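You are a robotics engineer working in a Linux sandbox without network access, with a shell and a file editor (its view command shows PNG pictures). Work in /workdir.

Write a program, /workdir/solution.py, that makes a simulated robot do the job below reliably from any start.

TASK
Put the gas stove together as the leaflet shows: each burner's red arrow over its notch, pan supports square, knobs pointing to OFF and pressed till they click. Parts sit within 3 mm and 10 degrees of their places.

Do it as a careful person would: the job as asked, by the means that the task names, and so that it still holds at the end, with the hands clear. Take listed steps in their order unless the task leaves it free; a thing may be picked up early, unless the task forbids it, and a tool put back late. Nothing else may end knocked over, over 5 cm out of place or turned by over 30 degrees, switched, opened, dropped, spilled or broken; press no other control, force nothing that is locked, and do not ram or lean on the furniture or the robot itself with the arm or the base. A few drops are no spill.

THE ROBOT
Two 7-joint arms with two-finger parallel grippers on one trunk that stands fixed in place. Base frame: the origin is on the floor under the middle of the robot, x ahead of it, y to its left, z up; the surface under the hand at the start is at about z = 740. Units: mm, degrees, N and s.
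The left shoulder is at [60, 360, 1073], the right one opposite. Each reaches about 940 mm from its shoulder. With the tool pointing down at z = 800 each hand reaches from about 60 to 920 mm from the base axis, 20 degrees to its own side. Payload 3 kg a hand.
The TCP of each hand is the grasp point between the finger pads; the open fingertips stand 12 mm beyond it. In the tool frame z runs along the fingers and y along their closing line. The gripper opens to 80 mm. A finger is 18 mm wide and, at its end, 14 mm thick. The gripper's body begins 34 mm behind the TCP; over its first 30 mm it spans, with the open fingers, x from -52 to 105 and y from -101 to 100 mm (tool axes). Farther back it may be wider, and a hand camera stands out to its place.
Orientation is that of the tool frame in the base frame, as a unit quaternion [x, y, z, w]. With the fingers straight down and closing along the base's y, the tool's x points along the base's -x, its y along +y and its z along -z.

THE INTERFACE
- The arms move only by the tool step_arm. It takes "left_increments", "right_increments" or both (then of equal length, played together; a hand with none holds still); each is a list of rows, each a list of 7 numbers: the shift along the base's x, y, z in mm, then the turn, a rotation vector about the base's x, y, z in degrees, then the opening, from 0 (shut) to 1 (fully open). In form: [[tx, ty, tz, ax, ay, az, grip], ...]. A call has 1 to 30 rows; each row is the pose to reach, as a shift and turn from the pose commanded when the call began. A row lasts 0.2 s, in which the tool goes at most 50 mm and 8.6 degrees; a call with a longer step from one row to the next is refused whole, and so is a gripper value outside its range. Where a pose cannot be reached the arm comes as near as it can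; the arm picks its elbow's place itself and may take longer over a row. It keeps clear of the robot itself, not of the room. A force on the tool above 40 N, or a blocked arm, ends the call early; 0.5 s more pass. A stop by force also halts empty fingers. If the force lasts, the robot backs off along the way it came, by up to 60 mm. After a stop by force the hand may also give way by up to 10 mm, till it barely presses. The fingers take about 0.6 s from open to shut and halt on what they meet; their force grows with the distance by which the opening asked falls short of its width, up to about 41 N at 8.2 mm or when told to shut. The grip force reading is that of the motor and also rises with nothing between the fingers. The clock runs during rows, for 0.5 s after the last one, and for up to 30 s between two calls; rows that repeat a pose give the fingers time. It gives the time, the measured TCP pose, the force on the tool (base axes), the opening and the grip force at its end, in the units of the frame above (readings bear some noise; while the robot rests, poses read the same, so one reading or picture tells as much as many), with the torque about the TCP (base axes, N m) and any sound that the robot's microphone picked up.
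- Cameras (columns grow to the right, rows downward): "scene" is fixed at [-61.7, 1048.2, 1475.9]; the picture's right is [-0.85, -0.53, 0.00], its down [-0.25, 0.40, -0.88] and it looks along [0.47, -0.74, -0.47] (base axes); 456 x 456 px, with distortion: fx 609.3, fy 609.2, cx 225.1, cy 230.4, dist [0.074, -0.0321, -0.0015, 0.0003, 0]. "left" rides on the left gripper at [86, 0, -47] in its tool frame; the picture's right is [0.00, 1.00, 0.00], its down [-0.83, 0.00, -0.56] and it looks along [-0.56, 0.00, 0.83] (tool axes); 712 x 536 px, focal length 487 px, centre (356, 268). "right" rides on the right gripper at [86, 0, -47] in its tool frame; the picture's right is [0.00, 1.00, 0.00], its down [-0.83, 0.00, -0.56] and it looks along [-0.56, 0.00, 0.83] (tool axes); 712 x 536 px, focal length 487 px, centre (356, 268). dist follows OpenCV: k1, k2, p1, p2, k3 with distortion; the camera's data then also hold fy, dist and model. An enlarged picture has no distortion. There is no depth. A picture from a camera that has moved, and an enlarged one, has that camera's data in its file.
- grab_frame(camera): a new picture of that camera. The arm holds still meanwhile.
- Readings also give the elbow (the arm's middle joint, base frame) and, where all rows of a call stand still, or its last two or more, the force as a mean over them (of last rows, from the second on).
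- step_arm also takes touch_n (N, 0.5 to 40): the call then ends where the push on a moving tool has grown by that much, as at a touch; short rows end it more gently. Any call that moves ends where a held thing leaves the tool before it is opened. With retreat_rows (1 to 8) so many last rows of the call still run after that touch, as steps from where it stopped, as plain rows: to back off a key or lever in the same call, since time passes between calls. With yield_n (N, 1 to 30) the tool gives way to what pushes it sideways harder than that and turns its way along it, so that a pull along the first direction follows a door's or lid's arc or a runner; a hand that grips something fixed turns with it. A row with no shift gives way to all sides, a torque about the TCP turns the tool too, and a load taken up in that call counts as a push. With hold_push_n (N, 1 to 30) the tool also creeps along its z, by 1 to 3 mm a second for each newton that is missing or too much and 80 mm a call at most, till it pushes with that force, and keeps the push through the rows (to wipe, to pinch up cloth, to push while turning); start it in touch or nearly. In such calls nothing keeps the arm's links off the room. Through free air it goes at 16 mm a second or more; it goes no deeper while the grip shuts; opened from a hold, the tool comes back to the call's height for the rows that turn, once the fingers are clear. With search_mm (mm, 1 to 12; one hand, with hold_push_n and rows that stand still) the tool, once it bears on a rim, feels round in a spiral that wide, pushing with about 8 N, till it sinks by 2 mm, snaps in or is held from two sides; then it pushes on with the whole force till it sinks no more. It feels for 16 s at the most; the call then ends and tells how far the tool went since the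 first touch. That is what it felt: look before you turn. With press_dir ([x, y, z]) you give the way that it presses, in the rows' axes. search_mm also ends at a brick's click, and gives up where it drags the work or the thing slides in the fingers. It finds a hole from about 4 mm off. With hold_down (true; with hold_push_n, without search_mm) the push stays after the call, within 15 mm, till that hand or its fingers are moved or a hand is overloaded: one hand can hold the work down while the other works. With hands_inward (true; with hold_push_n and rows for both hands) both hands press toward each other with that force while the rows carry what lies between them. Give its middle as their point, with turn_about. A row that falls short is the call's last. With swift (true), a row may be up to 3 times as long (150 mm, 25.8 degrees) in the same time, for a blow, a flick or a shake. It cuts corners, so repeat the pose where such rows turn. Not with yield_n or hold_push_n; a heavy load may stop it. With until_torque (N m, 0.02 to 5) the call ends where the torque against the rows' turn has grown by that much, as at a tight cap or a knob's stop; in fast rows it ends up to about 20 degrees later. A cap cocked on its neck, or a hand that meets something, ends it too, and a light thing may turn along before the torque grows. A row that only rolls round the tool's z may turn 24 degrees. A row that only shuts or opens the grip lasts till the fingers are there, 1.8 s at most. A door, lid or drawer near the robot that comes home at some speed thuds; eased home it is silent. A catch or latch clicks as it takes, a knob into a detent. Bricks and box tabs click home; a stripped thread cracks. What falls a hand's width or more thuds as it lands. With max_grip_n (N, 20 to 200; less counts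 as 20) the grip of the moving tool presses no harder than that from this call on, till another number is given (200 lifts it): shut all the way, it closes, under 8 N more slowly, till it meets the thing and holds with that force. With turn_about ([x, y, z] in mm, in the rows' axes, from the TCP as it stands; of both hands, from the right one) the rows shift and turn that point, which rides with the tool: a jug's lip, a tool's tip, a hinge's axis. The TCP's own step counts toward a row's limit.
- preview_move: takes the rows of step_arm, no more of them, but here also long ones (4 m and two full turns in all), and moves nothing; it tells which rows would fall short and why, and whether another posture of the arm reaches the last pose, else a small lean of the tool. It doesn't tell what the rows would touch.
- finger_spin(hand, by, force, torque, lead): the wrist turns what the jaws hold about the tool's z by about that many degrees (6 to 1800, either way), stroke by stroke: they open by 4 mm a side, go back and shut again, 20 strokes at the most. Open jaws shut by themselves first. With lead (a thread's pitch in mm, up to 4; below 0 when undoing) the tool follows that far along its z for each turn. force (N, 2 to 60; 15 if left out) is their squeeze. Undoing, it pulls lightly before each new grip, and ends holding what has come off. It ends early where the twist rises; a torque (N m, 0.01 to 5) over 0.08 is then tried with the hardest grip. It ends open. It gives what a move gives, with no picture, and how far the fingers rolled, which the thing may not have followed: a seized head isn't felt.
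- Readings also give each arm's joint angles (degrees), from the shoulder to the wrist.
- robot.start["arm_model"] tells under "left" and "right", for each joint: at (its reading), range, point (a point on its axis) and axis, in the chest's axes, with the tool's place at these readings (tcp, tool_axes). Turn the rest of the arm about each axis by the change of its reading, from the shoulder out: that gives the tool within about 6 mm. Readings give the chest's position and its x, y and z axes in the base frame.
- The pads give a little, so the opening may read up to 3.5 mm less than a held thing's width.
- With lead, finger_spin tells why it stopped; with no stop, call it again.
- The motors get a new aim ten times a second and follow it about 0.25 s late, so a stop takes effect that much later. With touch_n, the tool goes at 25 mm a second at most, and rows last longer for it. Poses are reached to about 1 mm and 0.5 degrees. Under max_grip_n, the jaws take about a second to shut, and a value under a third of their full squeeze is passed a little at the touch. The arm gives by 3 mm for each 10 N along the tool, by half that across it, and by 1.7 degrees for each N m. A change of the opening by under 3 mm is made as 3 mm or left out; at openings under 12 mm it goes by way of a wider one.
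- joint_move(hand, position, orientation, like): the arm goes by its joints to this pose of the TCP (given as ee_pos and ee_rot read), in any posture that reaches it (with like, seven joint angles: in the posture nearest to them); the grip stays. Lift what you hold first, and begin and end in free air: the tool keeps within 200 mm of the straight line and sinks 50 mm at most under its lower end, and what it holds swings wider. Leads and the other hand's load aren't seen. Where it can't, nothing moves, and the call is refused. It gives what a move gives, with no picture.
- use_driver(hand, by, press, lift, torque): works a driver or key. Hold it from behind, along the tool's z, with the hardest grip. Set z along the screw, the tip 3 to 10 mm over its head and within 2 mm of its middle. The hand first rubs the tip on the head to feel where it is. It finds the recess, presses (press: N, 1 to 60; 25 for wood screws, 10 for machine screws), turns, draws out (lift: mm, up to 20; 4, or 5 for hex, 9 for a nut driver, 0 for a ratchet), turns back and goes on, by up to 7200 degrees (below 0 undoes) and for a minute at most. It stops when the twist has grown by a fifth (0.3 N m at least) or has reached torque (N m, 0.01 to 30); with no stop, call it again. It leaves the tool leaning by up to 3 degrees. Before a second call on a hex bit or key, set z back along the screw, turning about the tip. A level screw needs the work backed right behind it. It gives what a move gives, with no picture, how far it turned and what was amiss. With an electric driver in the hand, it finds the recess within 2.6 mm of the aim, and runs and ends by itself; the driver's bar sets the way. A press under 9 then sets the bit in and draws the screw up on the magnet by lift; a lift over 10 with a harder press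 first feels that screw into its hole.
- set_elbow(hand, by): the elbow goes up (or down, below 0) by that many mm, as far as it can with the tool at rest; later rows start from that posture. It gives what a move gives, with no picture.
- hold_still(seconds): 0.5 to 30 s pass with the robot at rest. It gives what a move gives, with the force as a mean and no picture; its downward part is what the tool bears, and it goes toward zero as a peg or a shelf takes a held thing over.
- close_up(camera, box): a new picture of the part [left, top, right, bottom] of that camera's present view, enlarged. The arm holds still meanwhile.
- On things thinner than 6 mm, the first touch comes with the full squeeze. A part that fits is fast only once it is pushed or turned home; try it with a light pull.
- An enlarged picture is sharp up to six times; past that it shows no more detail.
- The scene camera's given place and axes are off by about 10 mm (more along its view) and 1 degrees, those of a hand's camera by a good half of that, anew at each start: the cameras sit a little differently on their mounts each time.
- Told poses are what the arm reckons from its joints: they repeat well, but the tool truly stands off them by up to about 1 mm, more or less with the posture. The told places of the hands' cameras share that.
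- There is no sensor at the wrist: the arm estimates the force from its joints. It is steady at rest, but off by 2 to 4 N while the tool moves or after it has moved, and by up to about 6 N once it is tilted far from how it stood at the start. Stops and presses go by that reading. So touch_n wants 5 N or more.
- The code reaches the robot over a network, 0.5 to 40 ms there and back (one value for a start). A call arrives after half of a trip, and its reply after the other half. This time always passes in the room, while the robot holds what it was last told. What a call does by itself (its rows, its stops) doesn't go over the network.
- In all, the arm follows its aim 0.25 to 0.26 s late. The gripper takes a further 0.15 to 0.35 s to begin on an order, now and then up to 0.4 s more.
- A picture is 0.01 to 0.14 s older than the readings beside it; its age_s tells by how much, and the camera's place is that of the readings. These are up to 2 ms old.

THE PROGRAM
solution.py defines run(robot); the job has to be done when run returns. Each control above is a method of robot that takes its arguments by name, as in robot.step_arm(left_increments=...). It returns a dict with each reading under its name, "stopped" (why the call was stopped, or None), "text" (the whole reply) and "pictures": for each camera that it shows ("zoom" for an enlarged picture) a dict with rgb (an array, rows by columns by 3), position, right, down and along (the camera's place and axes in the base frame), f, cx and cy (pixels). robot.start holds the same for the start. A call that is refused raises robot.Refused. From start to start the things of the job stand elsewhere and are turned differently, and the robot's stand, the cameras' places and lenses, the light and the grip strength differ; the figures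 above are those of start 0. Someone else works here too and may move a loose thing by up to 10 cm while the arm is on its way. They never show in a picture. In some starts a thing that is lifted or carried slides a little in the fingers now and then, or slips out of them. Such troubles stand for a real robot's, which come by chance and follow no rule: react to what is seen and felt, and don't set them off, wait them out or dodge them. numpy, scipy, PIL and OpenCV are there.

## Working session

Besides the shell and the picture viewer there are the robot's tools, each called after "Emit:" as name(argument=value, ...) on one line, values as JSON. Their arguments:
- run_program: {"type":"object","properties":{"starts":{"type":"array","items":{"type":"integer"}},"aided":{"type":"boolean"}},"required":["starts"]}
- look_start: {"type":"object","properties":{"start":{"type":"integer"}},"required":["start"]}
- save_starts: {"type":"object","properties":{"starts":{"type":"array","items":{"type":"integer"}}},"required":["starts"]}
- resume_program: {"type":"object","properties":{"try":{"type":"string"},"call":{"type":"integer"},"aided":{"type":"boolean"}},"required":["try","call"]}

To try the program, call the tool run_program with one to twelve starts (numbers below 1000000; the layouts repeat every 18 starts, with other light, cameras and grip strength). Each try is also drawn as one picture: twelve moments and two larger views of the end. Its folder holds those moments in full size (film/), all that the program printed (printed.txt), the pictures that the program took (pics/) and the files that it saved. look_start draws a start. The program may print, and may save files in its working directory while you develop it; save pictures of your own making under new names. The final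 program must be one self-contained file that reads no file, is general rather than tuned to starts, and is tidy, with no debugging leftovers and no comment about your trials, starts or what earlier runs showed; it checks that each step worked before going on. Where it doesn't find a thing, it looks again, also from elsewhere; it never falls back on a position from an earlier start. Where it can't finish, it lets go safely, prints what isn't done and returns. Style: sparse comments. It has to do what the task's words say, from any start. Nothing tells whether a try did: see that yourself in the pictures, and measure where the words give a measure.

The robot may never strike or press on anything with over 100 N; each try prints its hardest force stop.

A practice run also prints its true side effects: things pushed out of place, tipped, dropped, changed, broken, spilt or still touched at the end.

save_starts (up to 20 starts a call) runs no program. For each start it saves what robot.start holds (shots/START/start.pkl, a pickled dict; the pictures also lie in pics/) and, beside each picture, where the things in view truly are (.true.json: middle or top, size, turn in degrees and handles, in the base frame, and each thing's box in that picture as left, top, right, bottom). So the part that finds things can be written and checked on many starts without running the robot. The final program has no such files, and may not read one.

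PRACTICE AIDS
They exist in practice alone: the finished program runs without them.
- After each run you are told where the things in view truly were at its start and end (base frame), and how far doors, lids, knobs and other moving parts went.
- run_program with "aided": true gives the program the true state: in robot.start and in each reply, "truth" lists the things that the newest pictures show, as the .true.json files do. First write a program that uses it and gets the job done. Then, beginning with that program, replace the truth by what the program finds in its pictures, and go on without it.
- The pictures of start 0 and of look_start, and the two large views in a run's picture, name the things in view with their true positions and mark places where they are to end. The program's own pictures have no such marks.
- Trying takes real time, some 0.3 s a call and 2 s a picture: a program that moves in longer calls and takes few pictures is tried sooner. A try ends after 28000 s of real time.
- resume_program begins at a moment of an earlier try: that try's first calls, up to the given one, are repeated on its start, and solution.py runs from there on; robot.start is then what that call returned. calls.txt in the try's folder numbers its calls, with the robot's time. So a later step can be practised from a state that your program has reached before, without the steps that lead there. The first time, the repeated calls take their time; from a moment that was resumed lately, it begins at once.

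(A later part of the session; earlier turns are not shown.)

Emit:
resume_program(try="049_start4025", call=168)

```text
start 4025: the program ran to its end; ended at 206 s after 0 calls; force stops 1, the hardest at 40 N; side effects: stove large is still touched; picture: runs/053_start4025/film.png
truly, at the start (base frame, mm): burner drip ring middle [535.0, 251.0, 746.0], turned -63.0 degrees; large brass burner middle [385.0, 57.0, 754.0], turned -114.0 degrees; pan support middle [790.0, 291.0, 765.0], turned -117.0 degrees; burner drip ring middle [506.0, -635.0, 746.0], turned 70.0 degrees; small brass burner middle [456.0, -337.0, 754.0], turned -1.0 degrees; pan support middle [732.0, -550.0, 765.0], turned 26.0 degrees; gas knob middle [411.0, -97.0, 752.0], turned -141.0 degrees; gas knob middle [430.0, -191.0, 752.0], turned -147.0 degrees; gas stove middle [652.0, -150.0, 784.0], turned -90.0 degrees
truly, at the end (base frame, mm): burner drip ring middle [672.0, -23.0, 814.0], turned -63.0 degrees; large brass burner middle [385.0, 58.0, 761.0], turned -114.0 degrees; pan support middle [790.0, 291.0, 765.0], turned -117.0 degrees; burner drip ring middle [673.0, -278.0, 814.0], turned 69.0 degrees; small brass burner middle [456.0, -337.0, 754.0], turned -1.0 degrees; pan support middle [732.0, -550.0, 765.0], turned 26.0 degrees; gas knob middle [411.0, -97.0, 752.0], turned -141.0 degrees; gas knob middle [430.0, -191.0, 752.0], turned -147.0 degrees; gas stove middle [652.0, -150.0, 784.0], turned -90.0 degrees
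left_ee_pos: [460.0, 590.4, 1072.9]
left_contact_force: [1.6, -0.3, -0.9]
left_grip_force: 0.0
right_ee_pos: [390.0, 82.2, 773.3]
right_contact_force: [1.4, 0.1, -2.8]
right_grip_force: 36.1
stops so far: 1, the hardest at 40 N
stopped in row 2 (right hand): the held thing left the tool; the commanded pose is now the measured one
stopped in row 2 (right hand): the held thing left the tool; the commanded pose is now the measured one
```

```bash
cd /workdir && cp old/final_slide.py solution.py && md5sum solution.py
```

```text
9cb482cdbd27832bff71d9ebc83efd88  solution.py
```

Emit:
run_program(starts=[5000,5001,5002,5003,5004,5005,5006,5007,5008,5009,5010,5011])

```text
start 5000: the program ran to its end; ended at 519 s after 420 calls; force stops 0; side effects: none; picture: runs/054_start5000/film.png
truly, at the start (base frame, mm): burner drip ring middle [472.0, 327.0, 746.0], turned 77.0 degrees; large brass burner middle [429.0, 99.0, 754.0], turned -144.0 degrees; pan support middle [762.0, 260.0, 765.0], turned -171.0 degrees; burner drip ring middle [483.0, -528.0, 746.0], turned -85.0 degrees; small brass burner middle [423.0, -349.0, 754.0], turned -142.0 degrees; pan support middle [682.0, -577.0, 765.0], turned -15.0 degrees; gas knob middle [411.0, -59.0, 752.0], turned -108.0 degrees; gas knob middle [439.0, -168.0, 752.0], turned -26.0 degrees; gas stove middle [652.0, -150.0, 784.0], turned -90.0 degrees
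truly, at the end (base frame, mm): burner drip ring middle [673.0, -23.0, 814.0], turned 120.0 degrees; large brass burner middle [674.0, -22.0, 830.0], turned -90.0 degrees; pan support middle [673.0, -23.0, 836.0], turned -180.0 degrees; burner drip ring middle [672.0, -278.0, 814.0], turned -85.0 degrees; small brass burner middle [673.0, -278.0, 830.0], turned -90.0 degrees; pan support middle [673.0, -278.0, 836.0], turned 0.0 degrees; gas knob middle [545.0, -117.0, 822.0], turned -90.0 degrees; gas knob middle [545.0, -183.0, 822.0], turned -89.0 degrees; gas stove middle [652.0, -150.0, 784.0], turned -90.0 degrees

start 5001: the program ran to its end; ended at 710 s after 537 calls; force stops 0; side effects: none; picture: runs/054_start5001/film.png
truly, at the start (base frame, mm): burner drip ring middle [453.0, 259.0, 746.0], turned -125.0 degrees; large brass burner middle [421.0, 12.0, 754.0], turned 180.0 degrees; pan support middle [727.0, 245.0, 765.0], turned 50.0 degrees; burner drip ring middle [479.0, -623.0, 746.0], turned 159.0 degrees; small brass burner middle [412.0, -416.0, 754.0], turned 88.0 degrees; pan support middle [742.0, -604.0, 765.0], turned -138.0 degrees; gas knob middle [416.0, -91.0, 752.0], turned 121.0 degrees; gas knob middle [430.0, -217.0, 752.0], turned -142.0 degrees; gas stove middle [652.0, -200.0, 784.0], turned -90.0 degrees
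truly, at the end (base frame, mm): burner drip ring middle [673.0, -73.0, 814.0], turned -125.0 degrees; large brass burner middle [673.0, -72.0, 830.0], turned -90.0 degrees; pan support middle [673.0, -72.0, 836.0], turned 90.0 degrees; burner drip ring middle [672.0, -328.0, 814.0], turned 158.0 degrees; small brass burner middle [672.0, -328.0, 830.0], turned -93.0 degrees; pan support middle [673.0, -328.0, 836.0], turned -180.0 degrees; gas knob middle [545.0, -233.0, 822.0], turned -91.0 degrees; gas knob middle [545.0, -167.0, 822.0], turned -90.0 degrees; gas stove middle [652.0, -200.0, 784.0], turned -90.0 degrees
large burner: it slipped from the right hand
large burner: it slipped from the right hand
large burner: it slipped from the right hand
small burner: it slipped from the right hand

start 5002: the program ran to its end; ended at 585 s after 457 calls; force stops 0; side effects: none; picture: runs/054_start5002/film.png
truly, at the start (base frame, mm): burner drip ring middle [475.0, 219.0, 746.0], turned -144.0 degrees; large brass burner middle [427.0, -26.0, 754.0], turned 108.0 degrees; pan support middle [734.0, 193.0, 765.0], turned 52.0 degrees; burner drip ring middle [496.0, -724.0, 746.0], turned 21.0 degrees; small brass burner middle [405.0, -469.0, 754.0], turned -32.0 degrees; pan support middle [750.0, -692.0, 765.0], turned -54.0 degrees; gas knob middle [410.0, -210.0, 752.0], turned 80.0 degrees; gas knob middle [469.0, -289.0, 752.0], turned 107.0 degrees; gas stove middle [652.0, -250.0, 784.0], turned -90.0 degrees
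truly, at the end (base frame, mm): burner drip ring middle [674.0, -123.0, 814.0], turned -175.0 degrees; large brass burner middle [673.0, -122.0, 830.0], turned -90.0 degrees; pan support middle [673.0, -122.0, 836.0], turned 90.0 degrees; burner drip ring middle [673.0, -378.0, 814.0], turned 20.0 degrees; small brass burner middle [674.0, -378.0, 830.0], turned -90.0 degrees; pan support middle [672.0, -377.0, 836.0], turned -90.0 degrees; gas knob middle [545.0, -217.0, 822.0], turned -90.0 degrees; gas knob middle [545.0, -283.0, 822.0], turned -90.0 degrees; gas stove middle [652.0, -250.0, 784.0], turned -90.0 degrees

start 5003: the program ran to its end; ended at 528 s after 421 calls; force stops 0; side effects: none; picture: runs/054_start5003/film.png
truly, at the start (base frame, mm): burner drip ring middle [502.0, 264.0, 746.0], turned -110.0 degrees; large brass burner middle [447.0, 48.0, 754.0], turned 87.0 degrees; pan support middle [733.0, 301.0, 765.0], turned 65.0 degrees; burner drip ring middle [520.0, -526.0, 746.0], turned -153.0 degrees; small brass burner middle [437.0, -303.0, 754.0], turned -58.0 degrees; pan support middle [755.0, -574.0, 765.0], turned 161.0 degrees; gas knob middle [421.0, -108.0, 752.0], turned 96.0 degrees; gas knob middle [469.0, -173.0, 752.0], turned 107.0 degrees; gas stove middle [652.0, -150.0, 784.0], turned -90.0 degrees
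truly, at the end (base frame, mm): burner drip ring middle [672.0, -23.0, 814.0], turned -95.0 degrees; large brass burner middle [674.0, -22.0, 830.0], turned -91.0 degrees; pan support middle [673.0, -21.0, 836.0], turned 90.0 degrees; burner drip ring middle [673.0, -277.0, 814.0], turned -152.0 degrees; small brass burner middle [673.0, -278.0, 830.0], turned -90.0 degrees; pan support middle [674.0, -279.0, 836.0], turned -180.0 degrees; gas knob middle [545.0, -117.0, 822.0], turned -91.0 degrees; gas knob middle [545.0, -183.0, 822.0], turned -90.0 degrees; gas stove middle [652.0, -150.0, 784.0], turned -90.0 degrees

start 5004: the program ran to its end; ended at 574 s after 459 calls; force stops 0; side effects: none; picture: runs/054_start5004/film.png
truly, at the start (base frame, mm): burner drip ring middle [537.0, 312.0, 746.0], turned 48.0 degrees; large brass burner middle [421.0, 36.0, 754.0], turned -175.0 degrees; pan support middle [802.0, 285.0, 765.0], turned 158.0 degrees; burner drip ring middle [501.0, -533.0, 746.0], turned 46.0 degrees; small brass burner middle [429.0, -334.0, 754.0], turned -79.0 degrees; pan support middle [806.0, -512.0, 765.0], turned -77.0 degrees; gas knob middle [445.0, -168.0, 752.0], turned 60.0 degrees; gas knob middle [466.0, -80.0, 752.0], turned 124.0 degrees; gas stove middle [652.0, -150.0, 784.0], turned -90.0 degrees; stove leaflet middle [937.0, -125.0, 873.0], turned -94.0 degrees
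truly, at the end (base frame, mm): burner drip ring middle [673.0, -23.0, 814.0], turned 47.0 degrees; large brass burner middle [673.0, -22.0, 830.0], turned -90.0 degrees; pan support middle [672.0, -23.0, 836.0], turned 180.0 degrees; burner drip ring middle [672.0, -278.0, 814.0], turned 47.0 degrees; small brass burner middle [673.0, -278.0, 830.0], turned -90.0 degrees; pan support middle [672.0, -279.0, 836.0], turned -90.0 degrees; gas knob middle [545.0, -183.0, 822.0], turned -93.0 degrees; gas knob middle [545.0, -117.0, 822.0], turned -87.0 degrees; gas stove middle [652.0, -150.0, 784.0], turned -90.0 degrees; stove leaflet middle [937.0, -125.0, 873.0], turned -94.0 degrees
pan support: it slipped from the left hand

start 5005: the program ran to its end; ended at 523 s after 418 calls; force stops 0; side effects: none; picture: runs/054_start5005/film.png
truly, at the start (base frame, mm): burner drip ring middle [525.0, 309.0, 746.0], turned -37.0 degrees; large brass burner middle [422.0, 55.0, 754.0], turned -11.0 degrees; pan support middle [782.0, 279.0, 765.0], turned 140.0 degrees; burner drip ring middle [508.0, -593.0, 746.0], turned 124.0 degrees; small brass burner middle [415.0, -329.0, 754.0], turned 65.0 degrees; pan support middle [777.0, -509.0, 765.0], turned -146.0 degrees; gas knob middle [399.0, -224.0, 752.0], turned 22.0 degrees; gas knob middle [439.0, -64.0, 752.0], turned -32.0 degrees; gas stove middle [652.0, -100.0, 784.0], turned -90.0 degrees
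truly, at the end (base frame, mm): burner drip ring middle [672.0, 28.0, 814.0], turned -38.0 degrees; large brass burner middle [673.0, 28.0, 830.0], turned -90.0 degrees; pan support middle [673.0, 28.0, 836.0], turned 180.0 degrees; burner drip ring middle [673.0, -227.0, 814.0], turned 125.0 degrees; small brass burner middle [672.0, -227.0, 830.0], turned -90.0 degrees; pan support middle [673.0, -229.0, 836.0], turned 180.0 degrees; gas knob middle [545.0, -67.0, 822.0], turned -88.0 degrees; gas knob middle [545.0, -133.0, 822.0], turned -91.0 degrees; gas stove middle [652.0, -100.0, 784.0], turned -90.0 degrees

start 5006: the program ran to its end; ended at 524 s after 411 calls; force stops 0; side effects: none; picture: runs/054_start5006/film.png
truly, at the start (base frame, mm): burner drip ring middle [506.0, 205.0, 746.0], turned -89.0 degrees; large brass burner middle [449.0, -61.0, 754.0], turned -162.0 degrees; pan support middle [773.0, 219.0, 765.0], turned -21.0 degrees; burner drip ring middle [628.0, -639.0, 746.0], turned -87.0 degrees; small brass burner middle [479.0, -381.0, 754.0], turned -126.0 degrees; pan support middle [921.0, -599.0, 765.0], turned -91.0 degrees; gas knob middle [460.0, -257.0, 752.0], turned -104.0 degrees; gas knob middle [636.0, -510.0, 752.0], turned -36.0 degrees; gas stove middle [702.0, -200.0, 784.0], turned -90.0 degrees
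truly, at the end (base frame, mm): burner drip ring middle [723.0, -73.0, 814.0], turned -104.0 degrees; large brass burner middle [724.0, -72.0, 830.0], turned -90.0 degrees; pan support middle [723.0, -73.0, 836.0], turned 0.0 degrees; burner drip ring middle [723.0, -328.0, 814.0], turned -87.0 degrees; small brass burner middle [723.0, -328.0, 830.0], turned -91.0 degrees; pan support middle [724.0, -329.0, 836.0], turned -1.0 degrees; gas knob middle [595.0, -167.0, 822.0], turned -90.0 degrees; gas knob middle [595.0, -233.0, 822.0], turned -88.0 degrees; gas stove middle [702.0, -200.0, 784.0], turned -90.0 degrees

start 5007: the program ran to its end; ended at 514 s after 418 calls; force stops 0; side effects: none; picture: runs/054_start5007/film.png
truly, at the start (base frame, mm): burner drip ring middle [572.0, 285.0, 746.0], turned 123.0 degrees; large brass burner middle [497.0, 61.0, 754.0], turned -161.0 degrees; pan support middle [864.0, 332.0, 765.0], turned 76.0 degrees; burner drip ring middle [590.0, -600.0, 746.0], turned 89.0 degrees; small brass burner middle [467.0, -257.0, 754.0], turned 167.0 degrees; pan support middle [845.0, -483.0, 765.0], turned -133.0 degrees; gas knob middle [550.0, -133.0, 752.0], turned 173.0 degrees; gas knob middle [559.0, -225.0, 752.0], turned -8.0 degrees; gas stove middle [752.0, -100.0, 784.0], turned -90.0 degrees
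truly, at the end (base frame, mm): burner drip ring middle [773.0, 28.0, 814.0], turned 124.0 degrees; large brass burner middle [774.0, 28.0, 830.0], turned -90.0 degrees; pan support middle [773.0, 27.0, 836.0], turned 90.0 degrees; burner drip ring middle [773.0, -228.0, 814.0], turned 90.0 degrees; small brass burner middle [774.0, -228.0, 830.0], turned -90.0 degrees; pan support middle [773.0, -229.0, 836.0], turned -90.0 degrees; gas knob middle [645.0, -67.0, 822.0], turned -91.0 degrees; gas knob middle [645.0, -133.0, 822.0], turned -88.0 degrees; gas stove middle [752.0, -100.0, 784.0], turned -90.0 degrees

start 5008: the program ran to its end; ended at 527 s after 435 calls; force stops 0; side effects: none; picture: runs/054_start5008/film.png
truly, at the start (base frame, mm): burner drip ring middle [586.0, 213.0, 746.0], turned 167.0 degrees; large brass burner middle [470.0, -25.0, 754.0], turned -125.0 degrees; pan support middle [795.0, 161.0, 765.0], turned 13.0 degrees; burner drip ring middle [501.0, -648.0, 746.0], turned -14.0 degrees; small brass burner middle [497.0, -411.0, 754.0], turned -9.0 degrees; pan support middle [727.0, -666.0, 765.0], turned 90.0 degrees; gas knob middle [468.0, -148.0, 752.0], turned 42.0 degrees; gas knob middle [499.0, -330.0, 752.0], turned -133.0 degrees; gas stove middle [702.0, -200.0, 784.0], turned -90.0 degrees
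truly, at the end (base frame, mm): burner drip ring middle [723.0, -73.0, 814.0], turned 167.0 degrees; large brass burner middle [723.0, -72.0, 830.0], turned -90.0 degrees; pan support middle [722.0, -73.0, 836.0], turned 0.0 degrees; burner drip ring middle [722.0, -328.0, 814.0], turned -14.0 degrees; small brass burner middle [724.0, -328.0, 830.0], turned -90.0 degrees; pan support middle [723.0, -329.0, 836.0], turned 90.0 degrees; gas knob middle [595.0, -167.0, 822.0], turned -90.0 degrees; gas knob middle [595.0, -233.0, 822.0], turned -89.0 degrees; gas stove middle [702.0, -200.0, 784.0], turned -90.0 degrees

start 5009: the program ran to its end; ended at 596 s after 466 calls; force stops 0; side effects: none; picture: runs/054_start5009/film.png
truly, at the start (base frame, mm): burner drip ring middle [498.0, 258.0, 746.0], turned -71.0 degrees; large brass burner middle [427.0, 50.0, 754.0], turned -52.0 degrees; pan support middle [735.0, 217.0, 765.0], turned -113.0 degrees; burner drip ring middle [495.0, -585.0, 746.0], turned -93.0 degrees; small brass burner middle [443.0, -368.0, 754.0], turned -173.0 degrees; pan support middle [726.0, -578.0, 765.0], turned 148.0 degrees; gas knob middle [427.0, -162.0, 752.0], turned 121.0 degrees; gas knob middle [454.0, -278.0, 752.0], turned 55.0 degrees; gas stove middle [652.0, -150.0, 784.0], turned -90.0 degrees; stove leaflet middle [920.0, -243.0, 873.0], turned -91.0 degrees
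truly, at the end (base frame, mm): burner drip ring middle [673.0, -23.0, 814.0], turned -88.0 degrees; large brass burner middle [672.0, -22.0, 830.0], turned -90.0 degrees; pan support middle [673.0, -21.0, 836.0], turned -90.0 degrees; burner drip ring middle [672.0, -277.0, 814.0], turned -93.0 degrees; small brass burner middle [673.0, -278.0, 830.0], turned -90.0 degrees; pan support middle [672.0, -279.0, 836.0], turned -180.0 degrees; gas knob middle [545.0, -117.0, 822.0], turned -90.0 degrees; gas knob middle [545.0, -183.0, 822.0], turned -89.0 degrees; gas stove middle [652.0, -150.0, 784.0], turned -90.0 degrees; stove leaflet middle [920.0, -243.0, 873.0], turned -91.0 degrees
small burner: it slipped from the right hand

start 5010: the program ran to its end; ended at 543 s after 433 calls; force stops 0; side effects: none; picture: runs/054_start5010/film.png
truly, at the start (base frame, mm): burner drip ring middle [511.0, 311.0, 746.0], turned -78.0 degrees; large brass burner middle [485.0, 108.0, 754.0], turned -57.0 degrees; pan support middle [746.0, 304.0, 765.0], turned -120.0 degrees; burner drip ring middle [532.0, -543.0, 746.0], turned -36.0 degrees; small brass burner middle [477.0, -305.0, 754.0], turned 111.0 degrees; pan support middle [753.0, -551.0, 765.0], turned -3.0 degrees; gas knob middle [476.0, -8.0, 752.0], turned 142.0 degrees; gas knob middle [476.0, -116.0, 752.0], turned 105.0 degrees; gas stove middle [702.0, -100.0, 784.0], turned -90.0 degrees; stove leaflet middle [963.0, -104.0, 873.0], turned -89.0 degrees
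truly, at the end (base frame, mm): burner drip ring middle [722.0, 27.0, 814.0], turned -48.0 degrees; large brass burner middle [724.0, 27.0, 830.0], turned -90.0 degrees; pan support middle [723.0, 27.0, 836.0], turned -90.0 degrees; burner drip ring middle [723.0, -228.0, 814.0], turned -42.0 degrees; small brass burner middle [723.0, -228.0, 830.0], turned -90.0 degrees; pan support middle [723.0, -228.0, 836.0], turned 0.0 degrees; gas knob middle [595.0, -133.0, 822.0], turned -89.0 degrees; gas knob middle [595.0, -67.0, 822.0], turned -91.0 degrees; gas stove middle [702.0, -100.0, 784.0], turned -90.0 degrees; stove leaflet middle [963.0, -104.0, 873.0], turned -89.0 degrees
drip ring: it slipped from the right hand

start 5011: the program ran to its end; ended at 656 s after 502 calls; force stops 0; side effects: none; picture: runs/054_start5011/film.png
truly, at the start (base frame, mm): burner drip ring middle [492.0, 236.0, 746.0], turned 93.0 degrees; large brass burner middle [472.0, 39.0, 754.0], turned -141.0 degrees; pan support middle [725.0, 233.0, 765.0], turned -33.0 degrees; burner drip ring middle [522.0, -645.0, 746.0], turned -90.0 degrees; small brass burner middle [486.0, -440.0, 754.0], turned -36.0 degrees; pan support middle [855.0, -658.0, 765.0], turned -69.0 degrees; gas knob middle [469.0, -184.0, 752.0], turned 177.0 degrees; gas knob middle [497.0, -115.0, 752.0], turned 179.0 degrees; gas stove middle [702.0, -200.0, 784.0], turned -90.0 degrees
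truly, at the end (base frame, mm): burner drip ring middle [723.0, -72.0, 814.0], turned 63.0 degrees; large brass burner middle [723.0, -72.0, 830.0], turned -90.0 degrees; pan support middle [723.0, -72.0, 836.0], turned 0.0 degrees; burner drip ring middle [723.0, -328.0, 814.0], turned -89.0 degrees; small brass burner middle [724.0, -328.0, 830.0], turned -90.0 degrees; pan support middle [723.0, -329.0, 836.0], turned 0.0 degrees; gas knob middle [595.0, -167.0, 822.0], turned -89.0 degrees; gas knob middle [595.0, -233.0, 822.0], turned -90.0 degrees; gas stove middle [702.0, -200.0, 784.0], turned -90.0 degrees
large burner: it slipped from the right hand
large burner: it slipped from the right hand
small burner: it slipped from the right hand
```

View /workdir/runs/054_start5001/film.png

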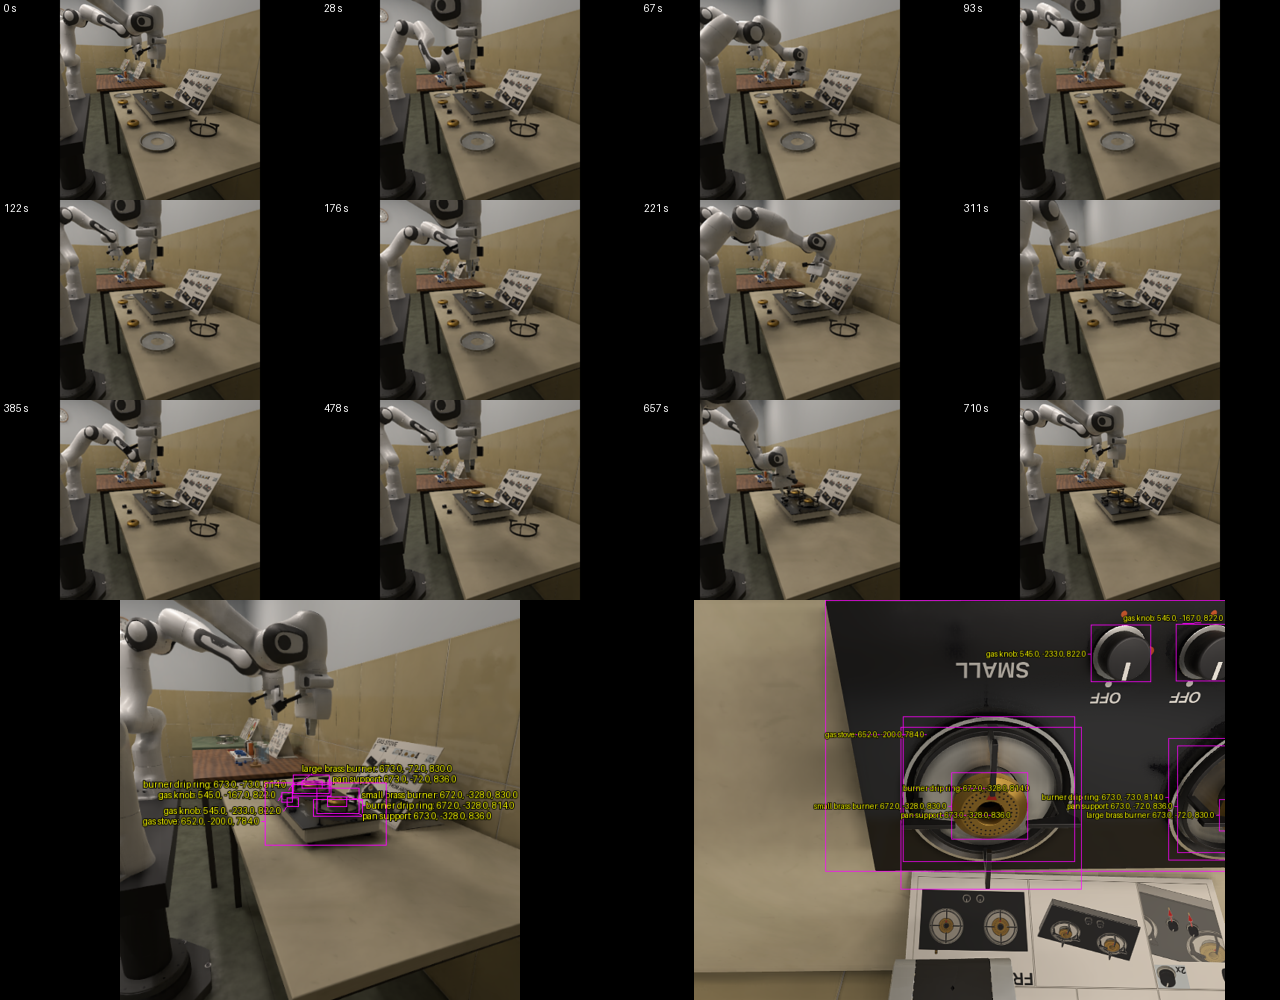

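View /workdir/runs/054_start5011/film.png

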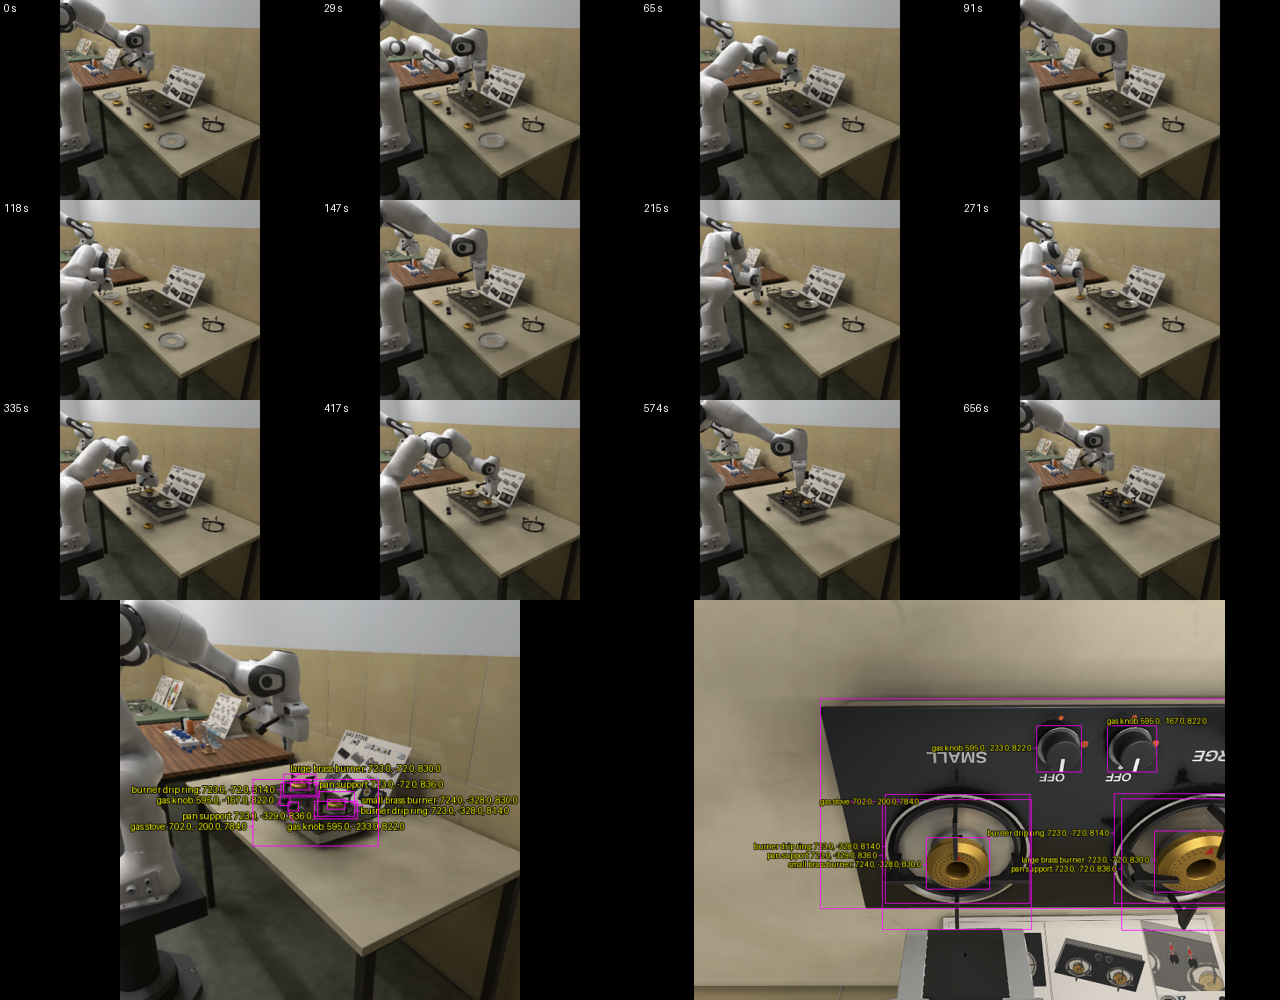

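```bash
cd /workdir && md5sum solution.py runs/054_start5011/solution.py && for d in runs/049_* runs/050_* runs/054_*; do if [ -s $d/printed.txt ]; then sed "s|^|$(basename $d): |" $d/printed.txt | grep -v ': *$'; fi; done
```

```text
9cb482cdbd27832bff71d9ebc83efd88  solution.py
9cb482cdbd27832bff71d9ebc83efd88  runs/054_start5011/solution.py
049_start4018: large burner: it slipped from the right hand
049_start4021: large burner: the fingers met something above the large burner
049_start4021: pan support: the pan support would not go down
049_start4022: pan support: it slipped from the right hand
049_start4025: large burner: it slipped from the right hand
050_start4031: large burner: the fingers met something above the large burner
050_start4045: pan support: it is not seen to sit in its place
050_start4049: large burner: the fingers met something above the large burner
054_start5001: large burner: it slipped from the right hand
054_start5001: large burner: it slipped from the right hand
054_start5001: large burner: it slipped from the right hand
054_start5001: small burner: it slipped from the right hand
054_start5004: pan support: it slipped from the left hand
054_start5009: small burner: it slipped from the right hand
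054_start5010: drip ring: it slipped from the right hand
054_start5011: large burner: it slipped from the right hand
054_start5011: large burner: it slipped from the right hand
054_start5011: small burner: it slipped from the right hand
```

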